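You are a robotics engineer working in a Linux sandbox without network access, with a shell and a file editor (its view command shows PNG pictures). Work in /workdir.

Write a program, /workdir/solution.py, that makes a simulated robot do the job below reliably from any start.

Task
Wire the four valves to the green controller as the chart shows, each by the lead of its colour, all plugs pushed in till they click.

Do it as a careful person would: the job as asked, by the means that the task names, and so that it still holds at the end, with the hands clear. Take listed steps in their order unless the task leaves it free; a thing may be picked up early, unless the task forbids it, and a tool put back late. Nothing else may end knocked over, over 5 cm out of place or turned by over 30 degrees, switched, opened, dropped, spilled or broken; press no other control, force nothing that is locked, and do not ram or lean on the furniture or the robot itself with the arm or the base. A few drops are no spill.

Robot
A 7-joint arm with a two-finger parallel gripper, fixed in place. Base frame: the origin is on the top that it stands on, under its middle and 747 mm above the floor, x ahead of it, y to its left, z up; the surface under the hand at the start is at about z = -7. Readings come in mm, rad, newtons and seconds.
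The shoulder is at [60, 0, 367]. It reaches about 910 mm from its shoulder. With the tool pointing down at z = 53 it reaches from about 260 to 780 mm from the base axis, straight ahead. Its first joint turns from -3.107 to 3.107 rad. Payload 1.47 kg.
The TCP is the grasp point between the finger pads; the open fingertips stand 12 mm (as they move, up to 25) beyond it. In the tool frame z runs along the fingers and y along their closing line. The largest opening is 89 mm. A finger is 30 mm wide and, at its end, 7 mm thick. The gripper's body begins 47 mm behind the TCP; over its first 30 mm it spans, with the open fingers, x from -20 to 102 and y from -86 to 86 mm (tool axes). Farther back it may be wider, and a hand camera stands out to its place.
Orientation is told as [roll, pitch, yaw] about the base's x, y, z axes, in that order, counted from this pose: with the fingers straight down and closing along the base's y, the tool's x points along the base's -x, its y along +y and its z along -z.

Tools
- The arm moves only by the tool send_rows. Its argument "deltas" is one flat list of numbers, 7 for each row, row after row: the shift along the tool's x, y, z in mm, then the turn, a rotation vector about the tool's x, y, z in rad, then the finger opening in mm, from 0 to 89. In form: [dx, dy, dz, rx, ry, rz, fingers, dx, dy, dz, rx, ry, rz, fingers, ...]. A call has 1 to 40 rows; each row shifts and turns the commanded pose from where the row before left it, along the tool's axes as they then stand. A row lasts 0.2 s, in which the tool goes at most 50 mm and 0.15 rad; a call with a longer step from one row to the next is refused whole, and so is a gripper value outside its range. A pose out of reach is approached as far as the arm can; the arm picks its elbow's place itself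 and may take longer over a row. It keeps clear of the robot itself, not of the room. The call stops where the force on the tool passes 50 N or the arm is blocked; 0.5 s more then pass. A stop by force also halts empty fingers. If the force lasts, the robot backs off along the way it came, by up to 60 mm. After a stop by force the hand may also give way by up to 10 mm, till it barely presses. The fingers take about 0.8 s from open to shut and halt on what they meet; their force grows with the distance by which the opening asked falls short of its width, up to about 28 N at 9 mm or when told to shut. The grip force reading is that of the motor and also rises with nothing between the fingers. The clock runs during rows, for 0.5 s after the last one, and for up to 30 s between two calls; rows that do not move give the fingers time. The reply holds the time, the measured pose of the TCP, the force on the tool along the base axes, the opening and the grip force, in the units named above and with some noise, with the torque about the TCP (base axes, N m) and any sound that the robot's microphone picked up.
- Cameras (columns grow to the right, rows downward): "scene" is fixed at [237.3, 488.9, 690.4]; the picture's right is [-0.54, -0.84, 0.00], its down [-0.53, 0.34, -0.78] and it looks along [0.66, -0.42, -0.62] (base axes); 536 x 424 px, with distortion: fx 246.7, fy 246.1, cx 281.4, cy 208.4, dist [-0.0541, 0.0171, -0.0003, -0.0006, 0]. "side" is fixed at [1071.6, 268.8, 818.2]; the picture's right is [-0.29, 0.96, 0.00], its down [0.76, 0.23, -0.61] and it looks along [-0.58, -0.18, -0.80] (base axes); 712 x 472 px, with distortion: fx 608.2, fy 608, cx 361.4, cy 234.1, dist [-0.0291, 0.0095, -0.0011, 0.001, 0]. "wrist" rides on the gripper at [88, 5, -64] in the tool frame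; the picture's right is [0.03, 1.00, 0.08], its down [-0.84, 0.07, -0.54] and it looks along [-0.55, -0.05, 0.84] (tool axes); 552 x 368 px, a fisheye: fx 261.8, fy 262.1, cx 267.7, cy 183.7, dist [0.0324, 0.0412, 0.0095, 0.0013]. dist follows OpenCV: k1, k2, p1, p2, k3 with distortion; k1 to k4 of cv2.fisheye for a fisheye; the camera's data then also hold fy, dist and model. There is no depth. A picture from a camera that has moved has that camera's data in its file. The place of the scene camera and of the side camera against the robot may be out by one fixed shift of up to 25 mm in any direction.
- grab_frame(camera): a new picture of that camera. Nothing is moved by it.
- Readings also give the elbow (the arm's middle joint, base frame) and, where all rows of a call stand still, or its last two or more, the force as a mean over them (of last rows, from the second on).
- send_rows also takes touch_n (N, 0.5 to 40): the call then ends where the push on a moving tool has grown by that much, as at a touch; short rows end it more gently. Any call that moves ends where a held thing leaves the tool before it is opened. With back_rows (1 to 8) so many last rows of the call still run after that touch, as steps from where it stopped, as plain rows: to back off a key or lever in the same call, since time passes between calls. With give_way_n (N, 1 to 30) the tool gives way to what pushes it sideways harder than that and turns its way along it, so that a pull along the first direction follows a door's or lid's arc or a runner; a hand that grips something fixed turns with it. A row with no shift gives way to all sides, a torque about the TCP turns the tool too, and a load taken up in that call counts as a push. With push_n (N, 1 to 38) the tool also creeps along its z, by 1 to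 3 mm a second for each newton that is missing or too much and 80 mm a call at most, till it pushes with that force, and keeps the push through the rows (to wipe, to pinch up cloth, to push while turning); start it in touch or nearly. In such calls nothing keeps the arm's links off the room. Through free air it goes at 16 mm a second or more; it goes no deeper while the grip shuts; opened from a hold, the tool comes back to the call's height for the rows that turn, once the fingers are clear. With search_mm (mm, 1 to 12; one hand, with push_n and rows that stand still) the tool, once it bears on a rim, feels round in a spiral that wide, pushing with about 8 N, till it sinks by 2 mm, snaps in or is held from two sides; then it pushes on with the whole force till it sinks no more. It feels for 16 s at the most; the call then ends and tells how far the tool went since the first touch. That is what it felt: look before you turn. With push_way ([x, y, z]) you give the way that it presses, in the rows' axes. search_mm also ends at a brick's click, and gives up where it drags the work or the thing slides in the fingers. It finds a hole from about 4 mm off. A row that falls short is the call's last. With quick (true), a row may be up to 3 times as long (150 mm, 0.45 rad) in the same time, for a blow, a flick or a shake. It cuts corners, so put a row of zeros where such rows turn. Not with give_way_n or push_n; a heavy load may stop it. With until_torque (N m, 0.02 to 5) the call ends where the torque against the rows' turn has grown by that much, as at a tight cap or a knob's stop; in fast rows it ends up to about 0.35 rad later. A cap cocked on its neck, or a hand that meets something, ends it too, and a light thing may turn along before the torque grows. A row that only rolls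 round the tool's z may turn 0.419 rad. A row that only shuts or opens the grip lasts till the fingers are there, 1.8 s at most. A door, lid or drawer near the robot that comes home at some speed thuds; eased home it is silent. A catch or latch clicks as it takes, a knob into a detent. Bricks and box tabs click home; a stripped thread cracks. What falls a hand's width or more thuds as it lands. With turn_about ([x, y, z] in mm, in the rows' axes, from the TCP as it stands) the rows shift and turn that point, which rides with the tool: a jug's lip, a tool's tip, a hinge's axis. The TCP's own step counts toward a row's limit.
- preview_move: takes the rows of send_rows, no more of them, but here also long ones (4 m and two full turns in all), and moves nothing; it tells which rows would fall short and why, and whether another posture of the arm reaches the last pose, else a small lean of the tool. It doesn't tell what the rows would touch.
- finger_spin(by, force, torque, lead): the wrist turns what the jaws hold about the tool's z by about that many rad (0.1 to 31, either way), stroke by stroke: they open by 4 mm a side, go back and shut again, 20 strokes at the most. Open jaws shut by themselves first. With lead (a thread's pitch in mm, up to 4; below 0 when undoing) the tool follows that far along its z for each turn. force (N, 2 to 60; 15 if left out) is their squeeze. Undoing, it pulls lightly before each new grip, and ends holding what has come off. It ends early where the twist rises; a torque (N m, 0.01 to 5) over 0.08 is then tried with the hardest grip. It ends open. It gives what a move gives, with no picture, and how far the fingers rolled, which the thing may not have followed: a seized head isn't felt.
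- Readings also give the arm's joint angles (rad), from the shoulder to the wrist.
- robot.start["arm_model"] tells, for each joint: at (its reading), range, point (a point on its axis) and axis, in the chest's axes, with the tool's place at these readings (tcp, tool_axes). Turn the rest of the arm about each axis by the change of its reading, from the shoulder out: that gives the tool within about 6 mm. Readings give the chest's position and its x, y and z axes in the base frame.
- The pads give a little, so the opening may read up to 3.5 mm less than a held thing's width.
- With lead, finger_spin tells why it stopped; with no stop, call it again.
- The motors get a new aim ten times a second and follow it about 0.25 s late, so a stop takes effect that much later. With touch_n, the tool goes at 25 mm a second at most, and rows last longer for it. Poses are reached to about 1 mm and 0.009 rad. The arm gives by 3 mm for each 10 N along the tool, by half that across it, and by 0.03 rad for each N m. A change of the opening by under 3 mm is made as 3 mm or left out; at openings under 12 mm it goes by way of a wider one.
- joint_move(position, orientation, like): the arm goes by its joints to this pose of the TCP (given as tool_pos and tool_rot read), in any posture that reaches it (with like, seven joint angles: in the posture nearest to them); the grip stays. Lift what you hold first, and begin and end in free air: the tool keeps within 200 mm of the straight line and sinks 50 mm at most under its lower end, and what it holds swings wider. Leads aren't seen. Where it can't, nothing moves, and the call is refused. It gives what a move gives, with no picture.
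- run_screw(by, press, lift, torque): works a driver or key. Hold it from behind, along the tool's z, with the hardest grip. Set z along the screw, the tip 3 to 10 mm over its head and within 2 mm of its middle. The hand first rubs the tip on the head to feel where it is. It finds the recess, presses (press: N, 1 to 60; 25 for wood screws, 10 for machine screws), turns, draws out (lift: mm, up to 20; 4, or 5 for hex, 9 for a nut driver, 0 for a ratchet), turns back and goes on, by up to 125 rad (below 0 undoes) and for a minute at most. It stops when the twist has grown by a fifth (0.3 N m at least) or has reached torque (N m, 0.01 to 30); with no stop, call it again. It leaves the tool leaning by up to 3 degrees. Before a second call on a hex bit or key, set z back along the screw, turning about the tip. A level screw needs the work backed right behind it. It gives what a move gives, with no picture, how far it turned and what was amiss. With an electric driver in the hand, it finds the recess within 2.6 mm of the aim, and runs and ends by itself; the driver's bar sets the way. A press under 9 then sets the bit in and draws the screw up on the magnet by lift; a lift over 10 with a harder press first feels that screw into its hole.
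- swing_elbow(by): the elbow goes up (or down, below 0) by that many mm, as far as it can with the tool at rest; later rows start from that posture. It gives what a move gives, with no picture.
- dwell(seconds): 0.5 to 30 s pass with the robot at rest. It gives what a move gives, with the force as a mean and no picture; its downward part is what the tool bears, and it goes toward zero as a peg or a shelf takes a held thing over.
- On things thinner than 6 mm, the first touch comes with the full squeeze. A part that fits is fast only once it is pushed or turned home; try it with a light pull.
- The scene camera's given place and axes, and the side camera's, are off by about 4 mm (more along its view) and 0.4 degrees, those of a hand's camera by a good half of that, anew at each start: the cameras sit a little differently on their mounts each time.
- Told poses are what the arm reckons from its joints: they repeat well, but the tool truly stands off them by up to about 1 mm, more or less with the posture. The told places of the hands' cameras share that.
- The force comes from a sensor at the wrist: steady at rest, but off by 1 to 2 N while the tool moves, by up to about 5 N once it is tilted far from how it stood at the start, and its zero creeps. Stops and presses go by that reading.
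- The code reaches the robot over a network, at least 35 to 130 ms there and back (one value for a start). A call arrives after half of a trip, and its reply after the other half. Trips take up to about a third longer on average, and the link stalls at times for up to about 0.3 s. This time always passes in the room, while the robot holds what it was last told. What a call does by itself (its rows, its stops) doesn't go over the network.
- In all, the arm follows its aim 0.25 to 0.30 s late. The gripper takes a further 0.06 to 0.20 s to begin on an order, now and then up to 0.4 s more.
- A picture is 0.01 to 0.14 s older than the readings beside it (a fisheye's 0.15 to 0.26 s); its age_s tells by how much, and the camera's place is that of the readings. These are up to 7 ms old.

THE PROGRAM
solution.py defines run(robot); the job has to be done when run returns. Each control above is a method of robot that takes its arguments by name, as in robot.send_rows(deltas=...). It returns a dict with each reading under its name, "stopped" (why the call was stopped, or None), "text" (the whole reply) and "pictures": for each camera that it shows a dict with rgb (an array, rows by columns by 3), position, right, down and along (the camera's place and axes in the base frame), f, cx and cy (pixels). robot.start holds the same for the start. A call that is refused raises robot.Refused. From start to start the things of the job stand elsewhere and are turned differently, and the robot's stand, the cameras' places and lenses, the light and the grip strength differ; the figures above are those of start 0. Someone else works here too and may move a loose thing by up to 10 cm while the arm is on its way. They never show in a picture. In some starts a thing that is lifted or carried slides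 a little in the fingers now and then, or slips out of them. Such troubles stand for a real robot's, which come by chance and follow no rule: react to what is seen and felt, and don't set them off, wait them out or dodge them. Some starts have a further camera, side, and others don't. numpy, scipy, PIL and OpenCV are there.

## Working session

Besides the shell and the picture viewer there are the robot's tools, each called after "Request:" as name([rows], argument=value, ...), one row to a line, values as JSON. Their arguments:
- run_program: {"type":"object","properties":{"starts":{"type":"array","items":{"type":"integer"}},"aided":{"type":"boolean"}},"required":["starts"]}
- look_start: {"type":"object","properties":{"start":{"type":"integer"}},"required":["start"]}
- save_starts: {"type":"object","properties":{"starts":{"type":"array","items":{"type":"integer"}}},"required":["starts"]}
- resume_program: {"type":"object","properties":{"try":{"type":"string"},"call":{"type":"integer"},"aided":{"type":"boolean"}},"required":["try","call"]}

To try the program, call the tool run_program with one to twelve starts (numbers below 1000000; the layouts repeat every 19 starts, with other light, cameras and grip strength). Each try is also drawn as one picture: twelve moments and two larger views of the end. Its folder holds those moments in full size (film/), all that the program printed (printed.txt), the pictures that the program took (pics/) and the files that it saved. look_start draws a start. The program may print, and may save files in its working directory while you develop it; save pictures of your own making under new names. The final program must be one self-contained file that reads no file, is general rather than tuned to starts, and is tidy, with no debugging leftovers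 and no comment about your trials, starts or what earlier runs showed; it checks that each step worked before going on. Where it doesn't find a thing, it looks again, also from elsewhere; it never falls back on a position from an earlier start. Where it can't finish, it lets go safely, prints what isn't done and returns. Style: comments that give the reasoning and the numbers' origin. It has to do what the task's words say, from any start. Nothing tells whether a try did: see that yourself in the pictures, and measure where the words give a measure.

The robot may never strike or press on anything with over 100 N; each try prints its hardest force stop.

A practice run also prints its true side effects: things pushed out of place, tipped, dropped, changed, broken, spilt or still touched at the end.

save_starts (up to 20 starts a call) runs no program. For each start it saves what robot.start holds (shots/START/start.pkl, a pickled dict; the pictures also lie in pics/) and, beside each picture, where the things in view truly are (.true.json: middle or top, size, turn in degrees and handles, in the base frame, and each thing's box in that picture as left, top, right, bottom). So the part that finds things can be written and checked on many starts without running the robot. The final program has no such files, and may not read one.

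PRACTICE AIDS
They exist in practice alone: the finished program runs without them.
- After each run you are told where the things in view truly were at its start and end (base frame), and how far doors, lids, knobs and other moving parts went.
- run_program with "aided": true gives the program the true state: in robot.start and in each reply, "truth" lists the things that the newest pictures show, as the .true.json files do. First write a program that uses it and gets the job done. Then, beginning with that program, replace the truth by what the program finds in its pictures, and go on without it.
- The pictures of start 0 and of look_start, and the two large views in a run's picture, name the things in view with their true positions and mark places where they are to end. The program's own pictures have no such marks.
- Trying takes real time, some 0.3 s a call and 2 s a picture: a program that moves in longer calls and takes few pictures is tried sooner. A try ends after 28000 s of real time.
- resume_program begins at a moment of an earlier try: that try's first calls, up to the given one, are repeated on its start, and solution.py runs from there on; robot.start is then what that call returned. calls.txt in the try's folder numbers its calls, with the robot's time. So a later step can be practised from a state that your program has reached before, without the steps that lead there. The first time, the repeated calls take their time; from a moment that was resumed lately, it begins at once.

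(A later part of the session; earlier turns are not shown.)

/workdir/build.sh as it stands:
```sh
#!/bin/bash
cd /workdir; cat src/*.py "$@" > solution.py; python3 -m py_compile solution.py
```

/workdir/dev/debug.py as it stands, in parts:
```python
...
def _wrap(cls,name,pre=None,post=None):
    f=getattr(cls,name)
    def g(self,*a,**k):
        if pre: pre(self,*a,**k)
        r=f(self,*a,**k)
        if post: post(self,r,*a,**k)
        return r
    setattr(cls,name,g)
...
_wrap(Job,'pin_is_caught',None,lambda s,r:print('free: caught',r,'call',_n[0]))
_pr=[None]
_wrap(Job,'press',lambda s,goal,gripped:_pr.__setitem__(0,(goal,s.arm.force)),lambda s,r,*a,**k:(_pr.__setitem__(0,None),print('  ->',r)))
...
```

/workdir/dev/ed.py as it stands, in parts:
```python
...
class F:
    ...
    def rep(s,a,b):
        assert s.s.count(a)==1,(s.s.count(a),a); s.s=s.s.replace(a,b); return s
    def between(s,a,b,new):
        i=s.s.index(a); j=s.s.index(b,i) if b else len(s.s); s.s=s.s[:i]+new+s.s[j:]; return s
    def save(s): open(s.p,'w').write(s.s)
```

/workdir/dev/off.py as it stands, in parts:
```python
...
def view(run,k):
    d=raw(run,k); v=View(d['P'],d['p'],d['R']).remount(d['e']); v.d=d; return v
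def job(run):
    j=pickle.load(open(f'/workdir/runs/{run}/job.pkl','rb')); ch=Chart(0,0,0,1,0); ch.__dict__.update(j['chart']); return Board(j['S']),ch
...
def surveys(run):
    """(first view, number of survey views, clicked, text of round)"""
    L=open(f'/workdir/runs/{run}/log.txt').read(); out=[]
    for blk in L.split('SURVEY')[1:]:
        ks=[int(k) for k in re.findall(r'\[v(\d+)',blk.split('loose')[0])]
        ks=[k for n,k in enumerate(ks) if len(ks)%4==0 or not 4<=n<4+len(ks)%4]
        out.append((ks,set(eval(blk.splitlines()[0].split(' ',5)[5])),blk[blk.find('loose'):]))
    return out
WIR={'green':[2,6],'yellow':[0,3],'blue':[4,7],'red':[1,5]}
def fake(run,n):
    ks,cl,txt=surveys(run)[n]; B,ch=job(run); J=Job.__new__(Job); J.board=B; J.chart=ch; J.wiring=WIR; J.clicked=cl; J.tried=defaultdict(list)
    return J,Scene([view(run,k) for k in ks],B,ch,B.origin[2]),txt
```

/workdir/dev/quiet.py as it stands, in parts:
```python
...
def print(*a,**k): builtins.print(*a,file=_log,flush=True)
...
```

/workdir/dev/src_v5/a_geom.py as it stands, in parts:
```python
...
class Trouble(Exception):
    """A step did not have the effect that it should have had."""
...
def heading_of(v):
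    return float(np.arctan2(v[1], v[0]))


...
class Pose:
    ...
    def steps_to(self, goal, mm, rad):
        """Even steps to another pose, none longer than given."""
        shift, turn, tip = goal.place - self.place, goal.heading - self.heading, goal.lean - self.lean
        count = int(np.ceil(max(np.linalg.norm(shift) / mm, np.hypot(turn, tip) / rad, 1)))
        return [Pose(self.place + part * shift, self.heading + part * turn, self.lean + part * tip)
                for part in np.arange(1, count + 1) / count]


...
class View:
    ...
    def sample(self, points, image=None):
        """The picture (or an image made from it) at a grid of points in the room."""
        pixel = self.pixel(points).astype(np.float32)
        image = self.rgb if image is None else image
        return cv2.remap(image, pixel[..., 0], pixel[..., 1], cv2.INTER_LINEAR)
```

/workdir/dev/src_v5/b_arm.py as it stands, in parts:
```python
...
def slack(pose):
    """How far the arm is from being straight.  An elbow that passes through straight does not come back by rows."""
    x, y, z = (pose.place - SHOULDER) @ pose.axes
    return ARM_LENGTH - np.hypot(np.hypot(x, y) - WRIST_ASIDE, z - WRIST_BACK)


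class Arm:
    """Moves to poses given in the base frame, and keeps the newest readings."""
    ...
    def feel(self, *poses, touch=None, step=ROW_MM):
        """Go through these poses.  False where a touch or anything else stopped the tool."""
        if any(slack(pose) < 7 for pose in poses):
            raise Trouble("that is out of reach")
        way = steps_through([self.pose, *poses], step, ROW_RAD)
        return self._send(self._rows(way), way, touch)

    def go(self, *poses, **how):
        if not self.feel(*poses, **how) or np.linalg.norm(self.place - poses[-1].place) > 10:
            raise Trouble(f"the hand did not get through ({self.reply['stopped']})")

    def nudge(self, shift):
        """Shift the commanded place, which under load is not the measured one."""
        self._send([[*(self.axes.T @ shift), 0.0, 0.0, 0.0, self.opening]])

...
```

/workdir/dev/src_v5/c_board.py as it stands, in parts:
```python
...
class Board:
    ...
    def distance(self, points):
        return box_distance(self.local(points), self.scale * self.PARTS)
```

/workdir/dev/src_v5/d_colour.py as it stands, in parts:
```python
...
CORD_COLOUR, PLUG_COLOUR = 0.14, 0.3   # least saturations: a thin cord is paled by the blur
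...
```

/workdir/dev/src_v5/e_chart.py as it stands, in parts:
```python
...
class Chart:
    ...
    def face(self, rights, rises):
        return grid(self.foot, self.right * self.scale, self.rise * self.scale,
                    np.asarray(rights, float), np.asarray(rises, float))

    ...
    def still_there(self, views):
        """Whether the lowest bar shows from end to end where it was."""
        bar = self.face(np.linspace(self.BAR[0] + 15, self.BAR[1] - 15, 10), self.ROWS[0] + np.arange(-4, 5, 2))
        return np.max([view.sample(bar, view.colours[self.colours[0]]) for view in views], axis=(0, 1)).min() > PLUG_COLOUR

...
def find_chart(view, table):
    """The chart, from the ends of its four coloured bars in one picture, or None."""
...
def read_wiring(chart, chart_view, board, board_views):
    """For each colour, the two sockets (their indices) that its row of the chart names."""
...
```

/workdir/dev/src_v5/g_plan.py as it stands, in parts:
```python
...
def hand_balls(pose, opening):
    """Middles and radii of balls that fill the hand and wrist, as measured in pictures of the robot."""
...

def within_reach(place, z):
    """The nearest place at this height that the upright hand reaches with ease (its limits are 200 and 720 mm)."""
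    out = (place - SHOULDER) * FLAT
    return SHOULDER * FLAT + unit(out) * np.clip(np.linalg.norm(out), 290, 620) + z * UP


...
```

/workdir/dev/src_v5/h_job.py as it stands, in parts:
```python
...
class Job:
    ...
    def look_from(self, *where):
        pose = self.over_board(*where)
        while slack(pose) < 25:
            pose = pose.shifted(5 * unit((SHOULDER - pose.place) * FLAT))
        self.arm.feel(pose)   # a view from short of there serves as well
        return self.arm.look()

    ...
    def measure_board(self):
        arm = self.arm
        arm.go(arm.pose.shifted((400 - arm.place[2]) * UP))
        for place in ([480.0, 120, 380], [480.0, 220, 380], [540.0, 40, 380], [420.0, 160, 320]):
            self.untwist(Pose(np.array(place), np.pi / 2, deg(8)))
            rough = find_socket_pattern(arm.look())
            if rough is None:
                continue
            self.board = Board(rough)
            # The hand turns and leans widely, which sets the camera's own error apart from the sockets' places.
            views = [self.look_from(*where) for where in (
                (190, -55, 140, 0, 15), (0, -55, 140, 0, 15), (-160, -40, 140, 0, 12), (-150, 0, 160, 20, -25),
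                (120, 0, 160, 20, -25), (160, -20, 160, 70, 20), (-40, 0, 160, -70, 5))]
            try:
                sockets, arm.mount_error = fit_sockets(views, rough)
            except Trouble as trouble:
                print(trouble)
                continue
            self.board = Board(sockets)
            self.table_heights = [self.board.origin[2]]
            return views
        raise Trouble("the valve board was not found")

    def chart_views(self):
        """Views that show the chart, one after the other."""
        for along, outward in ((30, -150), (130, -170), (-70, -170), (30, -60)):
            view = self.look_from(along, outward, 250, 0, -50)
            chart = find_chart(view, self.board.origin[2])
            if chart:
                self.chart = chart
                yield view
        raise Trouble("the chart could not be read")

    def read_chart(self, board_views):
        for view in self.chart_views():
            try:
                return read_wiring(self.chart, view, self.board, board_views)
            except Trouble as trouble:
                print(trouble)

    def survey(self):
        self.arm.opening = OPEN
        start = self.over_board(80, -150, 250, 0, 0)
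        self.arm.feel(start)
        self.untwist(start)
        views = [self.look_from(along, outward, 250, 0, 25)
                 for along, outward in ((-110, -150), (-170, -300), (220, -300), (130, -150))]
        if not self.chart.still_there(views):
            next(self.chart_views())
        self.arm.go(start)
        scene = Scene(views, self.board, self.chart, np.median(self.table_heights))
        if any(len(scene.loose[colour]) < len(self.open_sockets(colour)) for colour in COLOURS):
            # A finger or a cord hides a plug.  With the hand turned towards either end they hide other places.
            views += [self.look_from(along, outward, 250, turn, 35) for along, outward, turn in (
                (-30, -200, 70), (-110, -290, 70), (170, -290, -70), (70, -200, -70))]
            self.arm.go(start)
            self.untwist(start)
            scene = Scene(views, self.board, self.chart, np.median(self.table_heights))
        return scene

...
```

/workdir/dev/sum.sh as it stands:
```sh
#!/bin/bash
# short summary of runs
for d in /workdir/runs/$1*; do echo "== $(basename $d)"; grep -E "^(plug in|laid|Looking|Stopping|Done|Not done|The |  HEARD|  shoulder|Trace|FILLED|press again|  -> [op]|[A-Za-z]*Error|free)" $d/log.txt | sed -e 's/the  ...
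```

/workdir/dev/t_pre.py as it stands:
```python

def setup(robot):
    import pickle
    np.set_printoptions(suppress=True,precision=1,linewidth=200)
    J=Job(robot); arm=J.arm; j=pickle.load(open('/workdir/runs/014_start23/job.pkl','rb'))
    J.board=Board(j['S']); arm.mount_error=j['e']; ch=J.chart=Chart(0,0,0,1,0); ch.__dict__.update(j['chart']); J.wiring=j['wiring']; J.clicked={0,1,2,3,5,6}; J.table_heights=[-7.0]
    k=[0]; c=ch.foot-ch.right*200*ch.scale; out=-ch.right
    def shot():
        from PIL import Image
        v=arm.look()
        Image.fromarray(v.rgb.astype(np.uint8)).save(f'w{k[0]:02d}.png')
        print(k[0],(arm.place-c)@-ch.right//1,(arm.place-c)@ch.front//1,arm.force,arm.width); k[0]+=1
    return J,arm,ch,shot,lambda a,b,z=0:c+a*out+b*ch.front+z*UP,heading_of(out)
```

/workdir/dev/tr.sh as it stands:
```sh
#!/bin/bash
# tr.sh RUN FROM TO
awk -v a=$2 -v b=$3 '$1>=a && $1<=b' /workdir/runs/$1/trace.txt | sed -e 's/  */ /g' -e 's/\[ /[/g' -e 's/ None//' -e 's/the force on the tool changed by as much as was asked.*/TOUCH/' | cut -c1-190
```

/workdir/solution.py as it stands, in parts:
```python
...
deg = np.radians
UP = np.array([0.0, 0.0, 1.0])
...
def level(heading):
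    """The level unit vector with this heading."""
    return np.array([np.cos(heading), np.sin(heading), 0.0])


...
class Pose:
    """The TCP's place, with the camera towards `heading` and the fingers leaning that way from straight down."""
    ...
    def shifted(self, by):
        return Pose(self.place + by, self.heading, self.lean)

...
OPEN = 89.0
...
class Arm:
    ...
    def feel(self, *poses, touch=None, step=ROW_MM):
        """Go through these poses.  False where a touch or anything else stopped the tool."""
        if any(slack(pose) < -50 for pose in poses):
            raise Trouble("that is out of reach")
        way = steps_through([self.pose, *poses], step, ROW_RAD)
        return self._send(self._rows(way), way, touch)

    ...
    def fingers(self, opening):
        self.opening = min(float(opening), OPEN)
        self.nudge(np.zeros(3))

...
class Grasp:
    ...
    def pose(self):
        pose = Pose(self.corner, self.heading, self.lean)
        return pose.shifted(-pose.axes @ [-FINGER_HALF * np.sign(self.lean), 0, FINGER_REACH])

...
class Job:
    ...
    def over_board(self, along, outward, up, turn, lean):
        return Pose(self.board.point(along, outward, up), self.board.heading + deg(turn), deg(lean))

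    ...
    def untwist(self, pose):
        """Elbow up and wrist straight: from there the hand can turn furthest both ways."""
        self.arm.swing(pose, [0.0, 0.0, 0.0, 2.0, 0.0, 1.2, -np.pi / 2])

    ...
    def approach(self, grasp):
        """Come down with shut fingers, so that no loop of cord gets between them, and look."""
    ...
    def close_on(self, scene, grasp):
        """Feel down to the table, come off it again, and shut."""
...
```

```bash
cd /workdir/runs/018_start23 && python3 -c "
import cv2,numpy as np
ims=[cv2.resize(cv2.imread(f'w{k:02d}.png'),None,fx=1.4,fy=1.4,interpolation=cv2.INTER_CUBIC) for k in (0,1)]
cv2.imwrite('/tmp/m.png',np.hstack(ims))"
```

```text
(no output)
```

View /tmp/m.png

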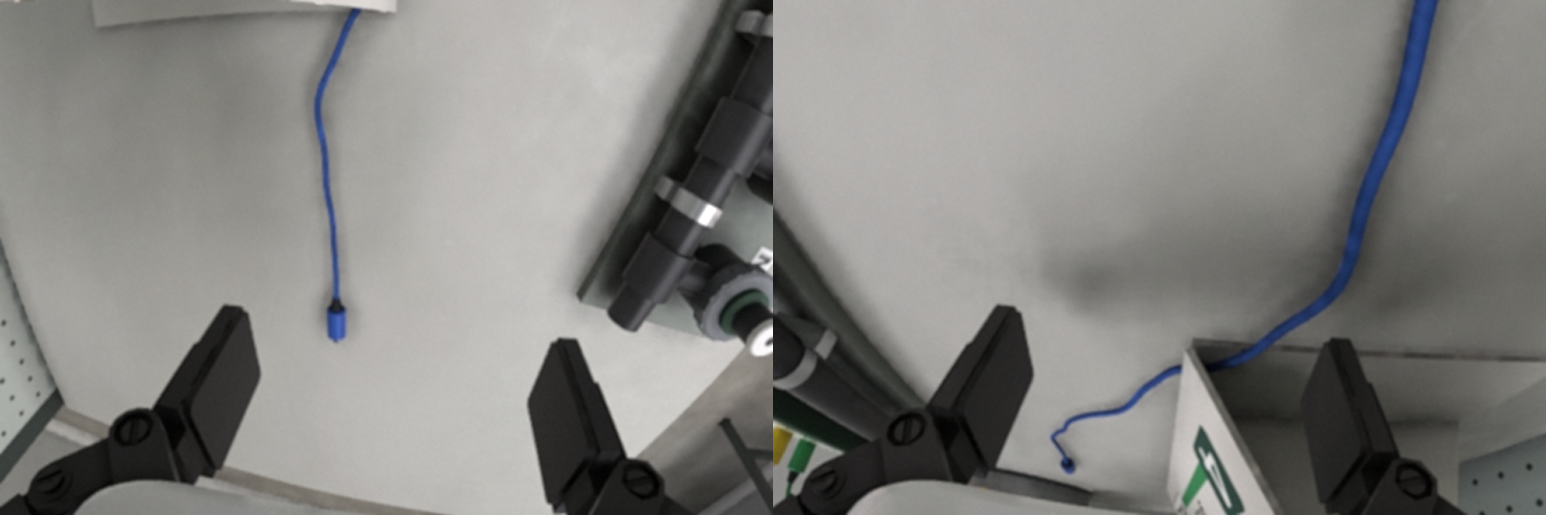

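```bash
cd /workdir && cat > dev/t_free.py <<'EOF'

def run(robot):
    J,arm,ch,shot,P,hd=setup(robot)
    arm.opening=OPEN
    start=J.over_board(80,-150,250,0,0); arm.feel(start); J.untwist(start)
    class sc: table=-7.0
    g=Grasp(P(38,-40),hd-deg(20),0.0,20.0,1,22)
    g.side=0
    J.approach(g); J.close_on(sc,g); shot()
    h=hd-deg(12)
    for th in (0,10,20,30,40,50):
        arm.feel(Grasp(P(27,-18,4)+(100*np.sin(deg(th))-15)*level(h),h,deg(th+.01),0).pose,touch=8); shot()
    J.way_back=[]; J.way_out=[]
    arm.fingers(20); arm.feel(arm.pose.shifted(20*UP+20*level(h)),touch=5); arm.feel(Pose(P(80,0,70),hd,0),touch=5)
    arm.opening=OPEN
    arm.feel(Pose(P(70,0,30),hd,deg(-20)),touch=4); shot()
EOF
./build.sh dev/t_pre.py dev/t_free.py; sed -i 's/slack(pose) < 7 for/slack(pose) < -50 for/' solution.py
```

```text
(no output)
```

Request:
resume_program(try="014_start23", call=506)

```text
start 23: the program ran to its end; ended at 975 s after 37 calls; force stops 0; side effects: none; picture: runs/019_start23/film.png
truly, at the start (base frame, mm): red lead middle [577.0, -72.0, -5.0]; red plug middle [852.0, -107.0, 0.0], turned -93.0 degrees; red plug middle [302.0, -46.0, 0.0], turned 14.0 degrees; blue lead middle [601.0, -129.0, -3.0]; blue plug middle [872.0, -146.0, 0.0], turned -83.0 degrees; blue plug middle [330.0, -87.0, 0.0], turned 98.0 degrees; yellow lead middle [482.0, -28.0, -5.0]; yellow plug middle [754.0, -32.0, 0.0], turned -75.0 degrees; yellow plug middle [215.0, 38.0, 0.0], turned -110.0 degrees; green lead middle [400.0, -16.0, -3.0]; green plug middle [624.0, -115.0, 0.0], turned 131.0 degrees; green plug middle [173.0, 23.0, 1.0], turned 133.0 degrees; wiring chart middle [461.0, -275.0, 126.0], turned -171.0 degrees
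truly, at the end (base frame, mm): red lead middle [448.0, 38.0, 142.0]; red plug middle [556.0, 124.0, 63.0], turned -90.0 degrees; red plug middle [343.0, 130.0, 89.0], turned 127.0 degrees; blue lead middle [650.0, -142.0, -3.0]; blue plug middle [924.0, -144.0, 0.0], turned -88.0 degrees; blue plug middle [377.0, -92.0, 0.0], turned 81.0 degrees; yellow lead middle [382.0, 44.0, 95.0]; yellow plug middle [484.0, 127.0, 63.0], turned -93.0 degrees; yellow plug middle [254.0, 134.0, 89.0], turned 137.0 degrees; green lead middle [504.0, 51.0, 106.0]; green plug middle [661.0, 113.0, 89.0], turned -128.0 degrees; green plug middle [448.0, 129.0, 63.0], turned 61.0 degrees; wiring chart middle [475.0, -260.0, 126.0], turned 177.0 degrees
0 38.0 -41.0 [-0.4 -0.8  0. ] 2.7
1 26.0 -18.0 [ 0.5 -1.1  0.1] 2.7
2 39.0 -21.0 [-0.5 -0.7 -0.1] 2.7
3 51.0 -23.0 [-0.1 -0.7  0.7] 2.7
4 61.0 -26.0 [-0.5  0.   0.8] 2.7
5 64.0 -28.0 [-0.5 -1.1 -0.4] 2.7
6 74.0 -30.0 [-0.3 -0.9  0.1] 2.7
7 73.0 0.0 [-0.6 -0.8  0.2] 88.8
```

```bash
cd /workdir/runs/019_start23 && python3 -c "
import cv2,numpy as np
ims=[cv2.imread(f'w{k:02d}.png') for k in (1,5,7)]
cv2.imwrite('/tmp/m.png',np.hstack(ims))"
```

```text
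(no output)
```

View /tmp/m.png

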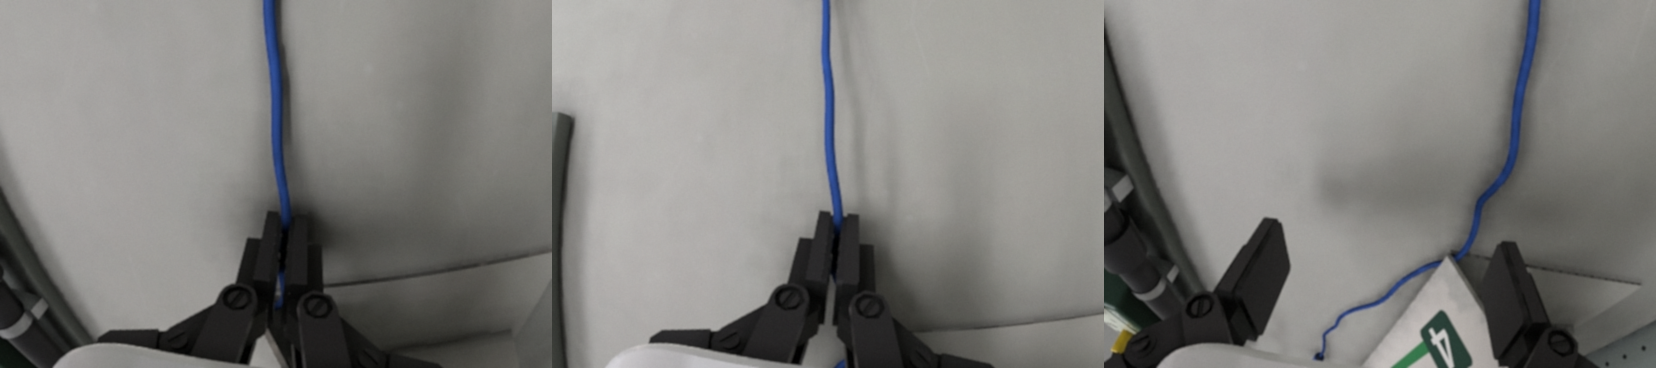

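```bash
cd /workdir && sed -i 's/h=hd-deg(12)/h=hd-deg(40)/; s/P(27,-18,4)/P(28,-36,4)/; s/(0,10,20,30,40,50)/(0,10,20,30,40,50,57)/; s/P(80,0,70)/P(80,-30,70)/; s/P(70,0,30)/P(60,-30,30)/' dev/t_free.py; ./build.sh dev/t_pre.py dev/t_free.py; sed -i 's/slack(pose) < 7 for/slack(pose) < -50 for/' solution.py
```

```text
(no output)
```

Request:
resume_program(try="014_start23", call=506)

```text
start 23: the program ran to its end; ended at 978 s after 40 calls; force stops 0; side effects: none; picture: runs/020_start23/film.png
truly, at the start (base frame, mm): red lead middle [577.0, -72.0, -5.0]; red plug middle [852.0, -107.0, 0.0], turned -93.0 degrees; red plug middle [302.0, -46.0, 0.0], turned 14.0 degrees; blue lead middle [601.0, -129.0, -3.0]; blue plug middle [872.0, -146.0, 0.0], turned -83.0 degrees; blue plug middle [330.0, -87.0, 0.0], turned 98.0 degrees; yellow lead middle [482.0, -28.0, -5.0]; yellow plug middle [754.0, -32.0, 0.0], turned -75.0 degrees; yellow plug middle [215.0, 38.0, 0.0], turned -110.0 degrees; green lead middle [400.0, -16.0, -3.0]; green plug middle [624.0, -115.0, 0.0], turned 131.0 degrees; green plug middle [173.0, 23.0, 1.0], turned 133.0 degrees; wiring chart middle [461.0, -275.0, 126.0], turned -171.0 degrees
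truly, at the end (base frame, mm): red lead middle [448.0, 38.0, 142.0]; red plug middle [556.0, 124.0, 63.0], turned -90.0 degrees; red plug middle [343.0, 130.0, 89.0], turned 127.0 degrees; blue lead middle [657.0, -170.0, -1.0]; blue plug middle [919.0, -152.0, 0.0], turned -70.0 degrees; blue plug middle [393.0, -95.0, 0.0], turned 77.0 degrees; yellow lead middle [382.0, 44.0, 95.0]; yellow plug middle [484.0, 127.0, 63.0], turned -93.0 degrees; yellow plug middle [254.0, 134.0, 89.0], turned 137.0 degrees; green lead middle [504.0, 51.0, 106.0]; green plug middle [661.0, 113.0, 89.0], turned -128.0 degrees; green plug middle [448.0, 129.0, 63.0], turned 61.0 degrees; wiring chart middle [459.0, -265.0, 126.0], turned 170.0 degrees
0 38.0 -41.0 [-0.6 -0.8  0. ] 2.7
1 28.0 -36.0 [ 0.  -0.9 -0.5] 2.7
2 37.0 -45.0 [-0.7 -0.3  0.9] 2.7
3 47.0 -53.0 [-0.1 -0.9  0.1] 2.7
4 55.0 -59.0 [ 0.7 -0.8  1.6] 2.7
5 61.0 -66.0 [-1.1 -0.5  3.6] 2.7
6 67.0 -69.0 [-0.8 -0.6 -0.2] 2.7
7 70.0 -71.0 [ 0.  -1.   0.1] 2.7
8 71.0 -30.0 [-0.6 -0.7  0.1] 88.8
```

```bash
cd /workdir/runs/020_start23 && python3 -c "
import cv2,numpy as np
ims=[cv2.imread(f'w{k:02d}.png') for k in (4,8)]
cv2.imwrite('/tmp/m.png',np.hstack(ims))"
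```

```text
(no output)
```

View /tmp/m.png

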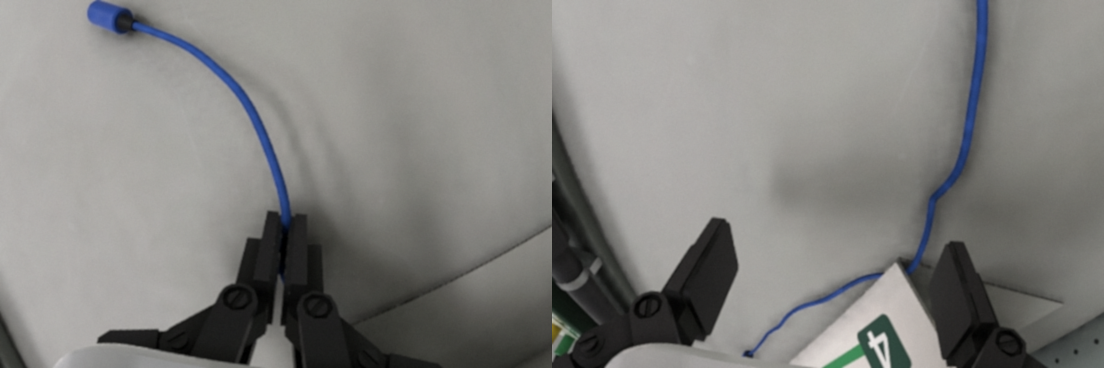

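```bash
cd /workdir && cd dev && python3 - <<'EOF'
from ed import F
F('src/e_chart.py').between('    def still_there(','    def blank_out','''    def still_there(self, view):
        """Whether the lowest bar shows from end to end where it was."""
        bar = self.face(np.linspace(self.BAR[0] + 15, self.BAR[1] - 15, 10), self.ROWS[0] + np.arange(-4, 5, 2))
        return view.sample(bar, view.colours[self.colours[0]]).max(0).min() > PLUG_COLOUR

''').save()
EOF
cat ed.py; sed -n 28,40p ../src/e_chart.py
```

```text
import re
class F:
    def __init__(s,n): s.p='/workdir/'+n; s.s=open(s.p).read()
    def rep(s,a,b):
        assert s.s.count(a)==1,(s.s.count(a),a); s.s=s.s.replace(a,b); return s
    def between(s,a,b,new):
        i=s.s.index(a); j=s.s.index(b,i) if b else len(s.s); s.s=s.s[:i]+new+s.s[j:]; return s
    def save(s): open(s.p,'w').write(s.s)
                       -off @ self.front - self.DEPTH * self.scale,
                       off[..., 2] - self.FACE * self.rise[2] * self.scale], axis=0)

    def still_there(self, view):
        """Whether the lowest bar shows from end to end where it was."""
        bar = self.face(np.linspace(self.BAR[0] + 15, self.BAR[1] - 15, 10), self.ROWS[0] + np.arange(-4, 5, 2))
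        return view.sample(bar, view.colours[self.colours[0]]).max(0).min() > PLUG_COLOUR

    def blank_out(self, view):
        """Take the chart's colours out of a view, so that they do not pass for leads."""
        face = view.pixel(self.face(np.linspace(-180, 100, 12), np.linspace(15, self.FACE, 12))).astype(np.int32)
        rim = np.vstack([face[0], face[:, -1], face[-1, ::-1], face[::-1, 0]])
        for strength in view.colours.values():
```

```bash
cd /workdir/dev && python3 - <<'EOF'
from ed import F
F('src/g_plan.py').rep('''def within_reach(place, z):''','''def grazes(chart, pose, goal):
    """Whether the open hand would come near the chart on its way."""
    balls = (hand_balls(step, OPEN) for step in pose.steps_to(goal, 40.0, 0.4))
    return any(np.min(chart.distance(middles) - radii) < 15 for middles, radii in balls)


def within_reach(place, z):''').save()
f=F('src/h_job.py')
f.rep('''        pose = self.over_board(*where)
        while slack(pose) < 25:''','''        pose = self.over_board(*where)
        while self.chart and pose.place[2] < 350 and grazes(self.chart, self.arm.pose, pose):
            pose = pose.shifted(10 * UP)
        while slack(pose) < 25:''')
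f.between('    def chart_views(self):','        self.arm.go(start)\n        scene =','''    def chart_views(self):
        """Views towards the chart, which faces the board across the leads; each is taken only when it is asked for."""
        for along, outward in ((30, -150), (130, -170), (-70, -170), (30, -60)):
            yield self.look_from(along, outward, 250, 0, -50)

    def read_chart(self, board_views):
        for view in self.chart_views():
            self.chart = find_chart(view, self.board.origin[2])
            try:
                if self.chart:
                    return read_wiring(self.chart, view, self.board, board_views)
            except Trouble as trouble:
                print(f"Looking again: {trouble}.")
        raise Trouble("the chart could not be read")

    def follow_chart(self):
        """The chart stands loose, so its place is checked before the hand goes near it."""
        for view in self.chart_views():
            chart = self.chart if self.chart.still_there(view) else find_chart(view, self.board.origin[2])
            if chart:
                self.chart = chart
                return

    def survey(self):
        self.arm.opening = OPEN
        start = self.over_board(80, -150, 250, 0, 0)
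        self.arm.feel(start)
        self.untwist(start)
        self.follow_chart()
        views = [self.look_from(along, outward, 250, 0, 25)
                 for along, outward in ((-110, -150), (-170, -300), (220, -300), (130, -150))]
''')
f.rep('''            except Trouble as trouble:
                print(trouble)
                continue''','''            except Trouble as trouble:
                print(f"Looking again: {trouble}.")
                continue''')
f.save()
F('dev/off.py').rep("ks=[k for n,k in enumerate(ks) if len(ks)%4==0 or not 4<=n<4+len(ks)%4]","ks=[k for n,k in enumerate(ks) if len(ks)%4==0 or not 4<=n<4+len(ks)%4] if run<'021' else ks[len(ks)%4 or 4:]").rep('''def fake(run,n):
    ks,cl,txt=surveys(run)[n]; B,ch=job(run);''','''def fake(run,n):
    ks,cl,txt=surveys(run)[n]; B,ch=job(run); ch=run>'021' and find_chart(view(run,ks[0]-1),B.origin[2]) or ch;''').save()
F('dev/debug.py').rep("_pr=[None]","_wrap(Job,'follow_chart',lambda s:setattr(s,'_c',s.chart),lambda s,r:s._c is not s.chart and print('free: chart',(s.chart.foot-s._c.foot).round(),round(np.degrees(heading_of(s.chart.front)))))\n_pr=[None]").save()
EOF
cd .. && ./build.sh dev/quiet.py dev/debug.py
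```

```text
(no output)
```

Request:
run_program(starts=[42,41,46,49])

```text
start 42: the program ran to its end; ended at 1567 s after 841 calls; force stops 2, the hardest at 83 N; side effects: none; picture: runs/021_start42/film.png
truly, at the start (base frame, mm): red lead middle [577.0, -72.0, -5.0]; red plug middle [852.0, -107.0, 0.0], turned -93.0 degrees; red plug middle [302.0, -46.0, 0.0], turned 14.0 degrees; blue lead middle [601.0, -129.0, -3.0]; blue plug middle [872.0, -146.0, 0.0], turned -83.0 degrees; blue plug middle [330.0, -87.0, 0.0], turned 98.0 degrees; yellow lead middle [482.0, -28.0, -5.0]; yellow plug middle [754.0, -32.0, 0.0], turned -75.0 degrees; yellow plug middle [215.0, 38.0, 0.0], turned -110.0 degrees; green lead middle [400.0, -16.0, -3.0]; green plug middle [624.0, -115.0, 0.0], turned 131.0 degrees; green plug middle [173.0, 23.0, 1.0], turned 133.0 degrees; wiring chart middle [461.0, -275.0, 126.0], turned -171.0 degrees
truly, at the end (base frame, mm): red lead middle [493.0, 101.0, 109.0]; red plug middle [556.0, 123.0, 63.0], turned -93.0 degrees; red plug middle [343.0, 129.0, 89.0], turned 125.0 degrees; blue lead middle [635.0, 44.0, 59.0]; blue plug middle [750.0, 109.0, 89.0], turned -45.0 degrees; blue plug middle [520.0, 125.0, 63.0], turned 86.0 degrees; yellow lead middle [387.0, 52.0, 81.0]; yellow plug middle [484.0, 127.0, 63.0], turned -93.0 degrees; yellow plug middle [253.0, 134.0, 89.0], turned 171.0 degrees; green lead middle [553.0, 54.0, 89.0]; green plug middle [661.0, 113.0, 89.0], turned -15.0 degrees; green plug middle [448.0, 129.0, 63.0], turned 41.0 degrees; wiring chart middle [534.0, -146.0, 126.0], turned -156.0 degrees

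start 41: the program ran to its end; ended at 1099 s after 619 calls; force stops 0; side effects: none; picture: runs/021_start41/film.png
truly, at the start (base frame, mm): red lead middle [557.0, -10.0, -2.0]; red plug middle [826.0, 23.0, 2.0], turned -82.0 degrees; red plug middle [289.0, -18.0, 2.0], turned -107.0 degrees; blue lead middle [518.0, -114.0, -2.0]; blue plug middle [787.0, -63.0, 2.0], turned -101.0 degrees; blue plug middle [250.0, -137.0, 2.0], turned -112.0 degrees; yellow lead middle [451.0, 43.0, -2.0]; yellow plug middle [708.0, 52.0, 2.0], turned -125.0 degrees; yellow plug middle [190.0, -30.0, 2.0], turned 119.0 degrees; green lead middle [523.0, -25.0, -2.0]; green plug middle [773.0, 37.0, 2.0], turned -92.0 degrees; green plug middle [287.0, -83.0, 2.0], turned -120.0 degrees
truly, at the end (base frame, mm): red lead middle [418.0, 75.0, 108.0]; red plug middle [515.0, 182.0, 60.0], turned -85.0 degrees; red plug middle [319.0, 157.0, 84.0], turned 114.0 degrees; blue lead middle [602.0, 91.0, 116.0]; blue plug middle [696.0, 195.0, 85.0], turned -82.0 degrees; blue plug middle [482.0, 178.0, 60.0], turned 96.0 degrees; yellow lead middle [377.0, 79.0, 100.0]; yellow plug middle [449.0, 175.0, 60.0], turned -79.0 degrees; yellow plug middle [237.0, 149.0, 84.0], turned -175.0 degrees; green lead middle [511.0, 83.0, 102.0]; green plug middle [613.0, 187.0, 84.0], turned -109.0 degrees; green plug middle [416.0, 172.0, 60.0], turned 93.0 degrees; wiring chart middle [575.0, -293.0, 123.0], turned -178.0 degrees

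start 46: the program ran to its end; ended at 1246 s after 694 calls; force stops 0; side effects: none; picture: runs/021_start46/film.png
truly, at the start (base frame, mm): red lead middle [487.0, -60.0, 2.0]; red plug middle [756.0, -57.0, 6.0], turned 112.0 degrees; red plug middle [214.0, -27.0, 6.0], turned 89.0 degrees; blue lead middle [599.0, -113.0, 1.0]; blue plug middle [847.0, -85.0, 6.0], turned 140.0 degrees; blue plug middle [333.0, -94.0, 6.0], turned -92.0 degrees; yellow lead middle [436.0, -5.0, 1.0]; yellow plug middle [712.0, -1.0, 6.0], turned -91.0 degrees; yellow plug middle [164.0, 15.0, 6.0], turned 91.0 degrees; green lead middle [595.0, -41.0, 3.0]; green plug middle [875.0, -6.0, 6.0], turned 97.0 degrees; green plug middle [315.0, -60.0, 6.0], turned 109.0 degrees
truly, at the end (base frame, mm): red lead middle [444.0, 34.0, 118.0]; red plug middle [547.0, 124.0, 67.0], turned -93.0 degrees; red plug middle [341.0, 132.0, 92.0], turned 132.0 degrees; blue lead middle [620.0, 22.0, 124.0]; blue plug middle [736.0, 107.0, 92.0], turned -130.0 degrees; blue plug middle [513.0, 126.0, 67.0], turned 91.0 degrees; yellow lead middle [370.0, 42.0, 111.0]; yellow plug middle [478.0, 128.0, 67.0], turned -93.0 degrees; yellow plug middle [254.0, 137.0, 92.0], turned 143.0 degrees; green lead middle [533.0, 27.0, 109.0]; green plug middle [649.0, 112.0, 92.0], turned -74.0 degrees; green plug middle [443.0, 130.0, 67.0], turned 79.0 degrees; wiring chart middle [425.0, -327.0, 128.0], turned 169.0 degrees

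start 49: the program ran to its end; ended at 3167 s after 1810 calls; force stops 0; side effects: none; picture: runs/021_start49/film.png
truly, at the start (base frame, mm): red lead middle [596.0, -78.0, 0.0]; red plug middle [870.0, -88.0, 4.0], turned -81.0 degrees; red plug middle [321.0, -65.0, 4.0], turned -84.0 degrees; blue lead middle [561.0, -194.0, 0.0]; blue plug middle [831.0, -226.0, 4.0], turned -123.0 degrees; blue plug middle [299.0, -154.0, 4.0], turned -143.0 degrees; yellow lead middle [530.0, -51.0, 0.0]; yellow plug middle [800.0, -58.0, 4.0], turned 95.0 degrees; yellow plug middle [263.0, -11.0, 4.0], turned -117.0 degrees; green lead middle [547.0, -87.0, 1.0]; green plug middle [811.0, -151.0, 4.0], turned 110.0 degrees; green plug middle [287.0, 20.0, 4.0], turned -104.0 degrees
truly, at the end (base frame, mm): red lead middle [444.0, 20.0, 66.0]; red plug middle [561.0, 98.0, 63.0], turned -96.0 degrees; red plug middle [363.0, 113.0, 87.0], turned 104.0 degrees; blue lead middle [685.0, 27.0, 73.0]; blue plug middle [528.0, 101.0, 63.0], turned 84.0 degrees; blue plug middle [741.0, 76.0, 87.0], turned 129.0 degrees; yellow lead middle [392.0, 30.0, 88.0]; yellow plug middle [495.0, 105.0, 63.0], turned -97.0 degrees; yellow plug middle [280.0, 122.0, 87.0], turned 165.0 degrees; green lead middle [548.0, 21.0, 65.0]; green plug middle [658.0, 84.0, 87.0], turned -75.0 degrees; green plug middle [461.0, 108.0, 63.0], turned 61.0 degrees; wiring chart middle [515.0, -323.0, 121.0], turned -175.0 degrees
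```

```bash
cd /workdir; dev/sum.sh 021; grep -n "stopped" runs/021_start42/trace.txt | grep -v "changed by" | sed -e 's/  */ /g' | cut -c1-300
```

```text
== 021_start41
lay|+y3|!the hand did not get through (None).|+y3|+y0|+g2|+g6|+r5|+r1|part way|free: caught True call 434|shoulder|lay|+b4|+b7|F|Done|
== 021_start42
+y3|lay|+y0|lay*3|+g2|+g6|+r5|lay|+r1|lay|free: chart [-74. 2. 0.] 110|lay|free: chart [0. 0. 0.] 110|+b4|lay*3|+b7|F|Done|
== 021_start46
lay|+y3|part way|free: caught True call 124|shoulder|lay|+y0|+g6|lay|+g2|+r5|lay|+r1|+b4|lay|+b7|F|Done|
== 021_start49
lay*3|+g2|+g6|+y3|+y0|+r5|+r1|lay|+b4|part way|free: caught False call 714|rim|part way|free: caught False call 749|!the hand did not get through (None).|F|press again 4|shoulder|part way|shoulder|part way|!the plug did not click.|lay*4|F|lay|F|lay*3|F|lay|F|lay|F|lay*2|+b4|lay|F|bNOWAY|F|bNOWAY|F|bNOWAY|F|lay*2|+b7|F|Done|
94:116 197.7 [312.7 -62.8 24.2] [-1. 0.] F [ 0. -0.6 0. ] w 3.1 q [-0.29 0.37 0.1 2.91 0.22 -0.14 -0.39] stopped in row 2: the force on the tool passed its limit at 83 N (the readings are from after the stop); the commanded pose is now the measured one 
95:117 199.1 [313.1 -62.8 25.6] [-1. 0.] F [-1.12 -0.88 4.08] w 16.1 q [-0.28 0.36 0.09 2.91 0.22 -0.13 -0.39] stopped in row 3: the force on the tool passed its limit at 50 N (the readings are from after the stop); the commanded pose is now the measured one 
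```

```bash
cd /workdir && dev/tr.sh 021_start42 103 121 | cut -c1-170; grep -A14 "SURVEY call 8" runs/021_start42/log.txt | head -16 | grep -v "\[v"
```

```text
103 preview every row is in reach
104 170.5 [348.9 13.8 189.2] [-16. 0.] F [-0.73 -0.35 -0.13] w 0.0 q [0.57 -0.43 -0.58 2.85 -0.37 0.7 0.59] 
105 173.6 [263. -27.8 74.3] [-16. -0.] F [0.05 -0.66 -0.2 ] w 0.0 q [0.46 -0.03 -0.76 3.13 -0.42 0.04 0.4 ] 
106 174.7 [263.1 -27.7 74.3] [-16. -0.] F [-0.23 -0.57 -0.07] w 0.0 q [0.46 -0.03 -0.76 3.13 -0.42 0.04 0.4 ] 
108 178.0 [274.1 11.4 40.9] [-16. -0.] F [0.04 -0.75 -0.29] w 0.0 q [0.08 0.24 -0.04 3.07 -0.04 -0.17 0.36] 
109 179.7 [274.1 11.4 40.9] [-16. -0.] F [-0.13 -0.52 -0.31] w 16.1 q [0.08 0.24 -0.04 3.07 -0.04 -0.17 0.36] 
110 183.1 [274. 11.8 18.3] [-16. 0.] F [0.2 -0.4 1.2] w 16.1 q [0.07 0.41 -0.03 3.03 -0.04 -0.31 0.36] stopped in row 14: TOUCH
111 184.3 [273.8 11.6 19.2] [-16. 0.] F [-0.07 -0.29 -0.52] w 16.1 q [0.07 0.4 -0.03 3.04 -0.04 -0.3 0.36] 
112 186.0 [273.8 11.6 19.1] [-16. 0.] F [-0.1 -0.32 -0.53] w 3.1 q [0.07 0.41 -0.03 3.04 -0.04 -0.3 0.36] 
113 189.2 [274.7 10.9 71.7] [-16. 0.] F [-0.02 -0.3 -0.47] w 3.1 q [0.08 0.01 -0.05 3.11 -0.05 0.02 0.36] 
114 193.2 [286.3 -61.8 77.6] [-1. 0.] F [0.02 -0.4 -0.5 ] w 3.1 q [-0.09 0.01 -0.17 3.06 0.04 0.08 -0.28] 
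115 196.1 [312.1 -61.8 38.9] [-1. 0.] F [0.1 -0.44 -0.56] w 3.1 q [-0.25 0.29 0.07 2.93 0.23 -0.08 -0.39] 
116 197.7 [312.7 -62.8 24.2] [-1. 0.] F [0. -0.6 0. ] w 3.1 q [-0.29 0.37 0.1 2.91 0.22 -0.14 -0.39] stopped in row 2: the force on the tool passed its limit at 83 N (the
117 199.1 [313.1 -62.8 25.6] [-1. 0.] F [-1.12 -0.88 4.08] w 16.1 q [-0.28 0.36 0.09 2.91 0.22 -0.13 -0.39] stopped in row 3: the force on the tool passed its limit at 50
118 202.1 [311.5 -62.3 73.3] [-1. -0.] F [-0.33 -0.39 -0.29] w 16.1 q [-0.08 0.08 -0.12 2.97 0.14 0.09 -0.32] 
119 208.5 [341.4 -69.1 200.4] [-1. -0.] F [-0.27 -0.43 -0.39] w 16.1 q [-0.03 -0.42 -0.23 2.84 -0.14 0.72 -0.11] 
120 211.9 [574.5 -25.4 244.5] [87. -0.] F [-0.05 -0.45 -0.09] w 88.7 q [0.16 0.24 -0.23 1.99 0.06 0.91 -1.62] 
121 213.3 [574.7 -26.1 244.1] [87. -0.] F [-0.3 -0.5 -0.2] w 88.7 q [-0.21 0.24 0.17 1.99 -0.05 0.91 -1.54] 
SURVEY call 83 t 140.2 [3]
  loose {'r': [(305, -45, 1, 177), (847, -105, 1, -5)], 'y': [(227, 24, 2, 163)], 'g': [(639, -133, 1, -30), (160, 27, 1, -174)], 'b': [(333, -85, 1, -172), (868, -145, 1, 7)]}
lay? yellow 5 True
  approach [274.  11.  -6.] [-16.   0.] 16 1
  closed [274.  11.  -6.] [-16.   0.] 16 1 -0.7 3.1
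laid out [263. -61.   1.]
SURVEY call 119 t 208.5 [3]
```

```bash
cd /workdir && cat > dev/t_probe.py <<'EOF'

def run(robot):
    from PIL import Image
    arm=Arm(robot); arm.opening=0; k=[0]
    def shot():
        robot.dwell(seconds=.5)
        for c in ('wrist','scene','side'):
            try: Image.fromarray(np.asarray(robot.grab_frame(camera=c)['pictures'][c]['rgb'],np.uint8)).save(f'p{k[0]}_{c}.png')
            except Exception as e: pass
        print('pic',k[0]); k[0]+=1
    shot()
    for dz in (6,3,1,1,1,1,1,1,1,1,1,1):
        arm.nudge(-dz*UP); print(arm.place,arm.force,arm.width,arm.reply['stopped'])
        if arm.reply['stopped'] or arm.force[2]>3: break
    shot(); arm.fingers(16); print(arm.place,arm.force,arm.width,arm.reply['stopped']); shot()
EOF
./build.sh dev/t_probe.py
```

```text
(no output)
```

Request:
resume_program(try="021_start42", call=115)

```text
start 42: the program ran to its end; ended at 213 s after 21 calls; force stops 1, the hardest at 50 N; side effects: wi red lead b is still touched; picture: runs/022_start42/film.png
truly, at the start (base frame, mm): red lead middle [577.0, -72.0, -5.0]; red plug middle [852.0, -107.0, 0.0], turned -93.0 degrees; red plug middle [302.0, -46.0, 0.0], turned 14.0 degrees; blue lead middle [601.0, -129.0, -3.0]; blue plug middle [872.0, -146.0, 0.0], turned -83.0 degrees; blue plug middle [330.0, -87.0, 0.0], turned 98.0 degrees; yellow lead middle [482.0, -28.0, -5.0]; yellow plug middle [754.0, -32.0, 0.0], turned -75.0 degrees; yellow plug middle [215.0, 38.0, 0.0], turned -110.0 degrees; green lead middle [400.0, -16.0, -3.0]; green plug middle [624.0, -115.0, 0.0], turned 131.0 degrees; green plug middle [173.0, 23.0, 1.0], turned 133.0 degrees; wiring chart middle [461.0, -275.0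, 126.0], turned -171.0 degrees
truly, at the end (base frame, mm): red lead middle [577.0, -71.0, -5.0]; red plug middle [852.0, -107.0, 0.0], turned -96.0 degrees; red plug middle [302.0, -40.0, 0.0], turned 88.0 degrees; blue lead middle [601.0, -129.0, -3.0]; blue plug middle [872.0, -146.0, 0.0], turned -83.0 degrees; blue plug middle [330.0, -87.0, 0.0], turned 98.0 degrees; yellow lead middle [464.0, -14.0, 48.0]; yellow plug middle [484.0, 127.0, 63.0], turned -93.0 degrees; yellow plug middle [260.0, -61.0, 0.0], turned -98.0 degrees; green lead middle [389.0, -38.0, -3.0]; green plug middle [645.0, -137.0, 0.0], turned -120.0 degrees; green plug middle [159.0, 26.0, 1.0], turned 139.0 degrees; wiring chart middle [461.0, -275.0, 126.0], turned -171.0 degrees
pic 0
[312.2 -61.6  32.7] [ 0.1  -0.37 -0.45] 3.1 None
[312.3 -61.7  30.4] [-0.05 -0.51 -0.38] 3.1 None
[312.4 -62.   28.9] [-0.13 -0.38 -0.34] 3.1 None
[312.3 -61.8  28. ] [-0.17 -0.44 -0.25] 3.1 None
[312.3 -61.9  27.1] [-0.18 -0.5  -0.38] 3.1 None
[312.4 -61.8  25.9] [-0.2  -0.54 -0.39] 3.1 None
[312.  -61.8  24.7] [-0.26 -0.59 -0.25] 3.1 None
[311.9 -61.7  24.5] [-1.04 -0.64  4.12] 3.1 stopped in row 3: the force on the tool passed its limit at 50 N (the readings are from after the stop); the commanded pose is now the measured one
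pic 1
[312.2 -61.9  25.1] [-0.35 -0.78  1.84] 16.1 None
pic 2
```

```bash
cd /workdir/runs/022_start42 && ls; python3 -c "
import cv2,numpy as np
ims=[cv2.imread(f'p{k}_wrist.png') for k in (0,1,2)]
ims=[cv2.resize(i[130:368,160:400],None,fx=2.0,fy=2.0,interpolation=cv2.INTER_CUBIC) for i in ims]
cv2.imwrite('/tmp/m.png',np.hstack(ims))"
```

```text
calls.txt
film
film.png
p0_scene.png
p0_side.png
p0_wrist.png
p1_scene.png
p1_side.png
p1_wrist.png
p2_scene.png
p2_side.png
p2_wrist.png
pics
printed.txt
solution.py
```

View /tmp/m.png

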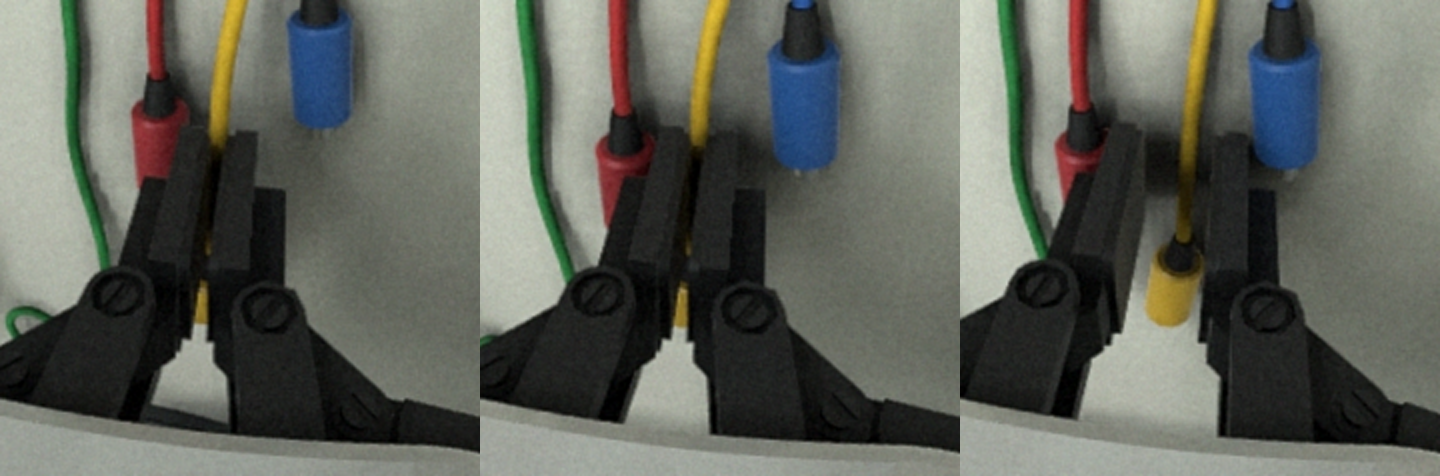

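```bash
cd /workdir && cat > dev/t_probe.py <<'EOF'

def run(robot):
    arm=Arm(robot); arm.opening=0; top=arm.pose
    for dy in (-3,3,7,10,14,16,19):
        arm.feel(top.shifted(np.array([0,dy,0.])))
        arm.feel(top.shifted(np.array([0,dy,-19.])),touch=3); print(dy,arm.place,arm.force,arm.width,str(arm.reply['stopped'])[:70])
        arm.feel(top.shifted(np.array([0,dy,0.])))
EOF
./build.sh dev/t_probe.py
```

```text
(no output)
```

Request:
resume_program(try="021_start42", call=115)

```text
start 42: the program ran to its end; ended at 224 s after 21 calls; force stops 0; side effects: wi yellow lead is still touched; picture: runs/023_start42/film.png
truly, at the start (base frame, mm): red lead middle [577.0, -72.0, -5.0]; red plug middle [852.0, -107.0, 0.0], turned -93.0 degrees; red plug middle [302.0, -46.0, 0.0], turned 14.0 degrees; blue lead middle [601.0, -129.0, -3.0]; blue plug middle [872.0, -146.0, 0.0], turned -83.0 degrees; blue plug middle [330.0, -87.0, 0.0], turned 98.0 degrees; yellow lead middle [482.0, -28.0, -5.0]; yellow plug middle [754.0, -32.0, 0.0], turned -75.0 degrees; yellow plug middle [215.0, 38.0, 0.0], turned -110.0 degrees; green lead middle [400.0, -16.0, -3.0]; green plug middle [624.0, -115.0, 0.0], turned 131.0 degrees; green plug middle [173.0, 23.0, 1.0], turned 133.0 degrees; wiring chart middle [461.0, -275.0, 126.0], turned -171.0 degrees
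truly, at the end (base frame, mm): red lead middle [577.0, -70.0, -5.0]; red plug middle [852.0, -107.0, 0.0], turned 84.0 degrees; red plug middle [303.0, -33.0, 0.0], turned -96.0 degrees; blue lead middle [601.0, -129.0, -3.0]; blue plug middle [872.0, -146.0, 0.0], turned -83.0 degrees; blue plug middle [330.0, -87.0, 0.0], turned 98.0 degrees; yellow lead middle [463.0, -7.0, 47.0]; yellow plug middle [485.0, 127.0, 63.0], turned -93.0 degrees; yellow plug middle [260.0, -40.0, 15.0], turned -103.0 degrees; green lead middle [389.0, -38.0, -3.0]; green plug middle [645.0, -137.0, 0.0], turned -120.0 degrees; green plug middle [159.0, 26.0, 1.0], turned 139.0 degrees; wiring chart middle [461.0, -275.0, 126.0], turned -171.0 degrees
-3 [311.9 -64.5  22.9] [ 0.  -0.5 -0.2] 3.1 stopped in row 2: the force on the tool changed by as much as was aske
3 [312.  -59.   24.6] [ 0.  -0.5 -0.1] 3.1 stopped in row 2: the force on the tool changed by as much as was aske
7 [312.4 -54.8  27.8] [-0.9 -0.9  1.2] 3.1 stopped in row 1: the force on the tool changed by as much as was aske
10 [312.5 -51.9  28.7] [ 0.1 -0.9  0.4] 3.1 stopped in row 1: the force on the tool changed by as much as was aske
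14 [312.4 -48.2  28.8] [ 0.  -0.4 -0.3] 3.1 stopped in row 1: the force on the tool changed by as much as was aske
16 [312.6 -46.8  29.3] [-0.3 -0.9  0.5] 3.1 stopped in row 1: the force on the tool changed by as much as was aske
19 [312.8 -42.7  32. ] [ 0.1 -0.7  1.2] 3.1 stopped in row 1: the force on the tool changed by as much as was aske
```

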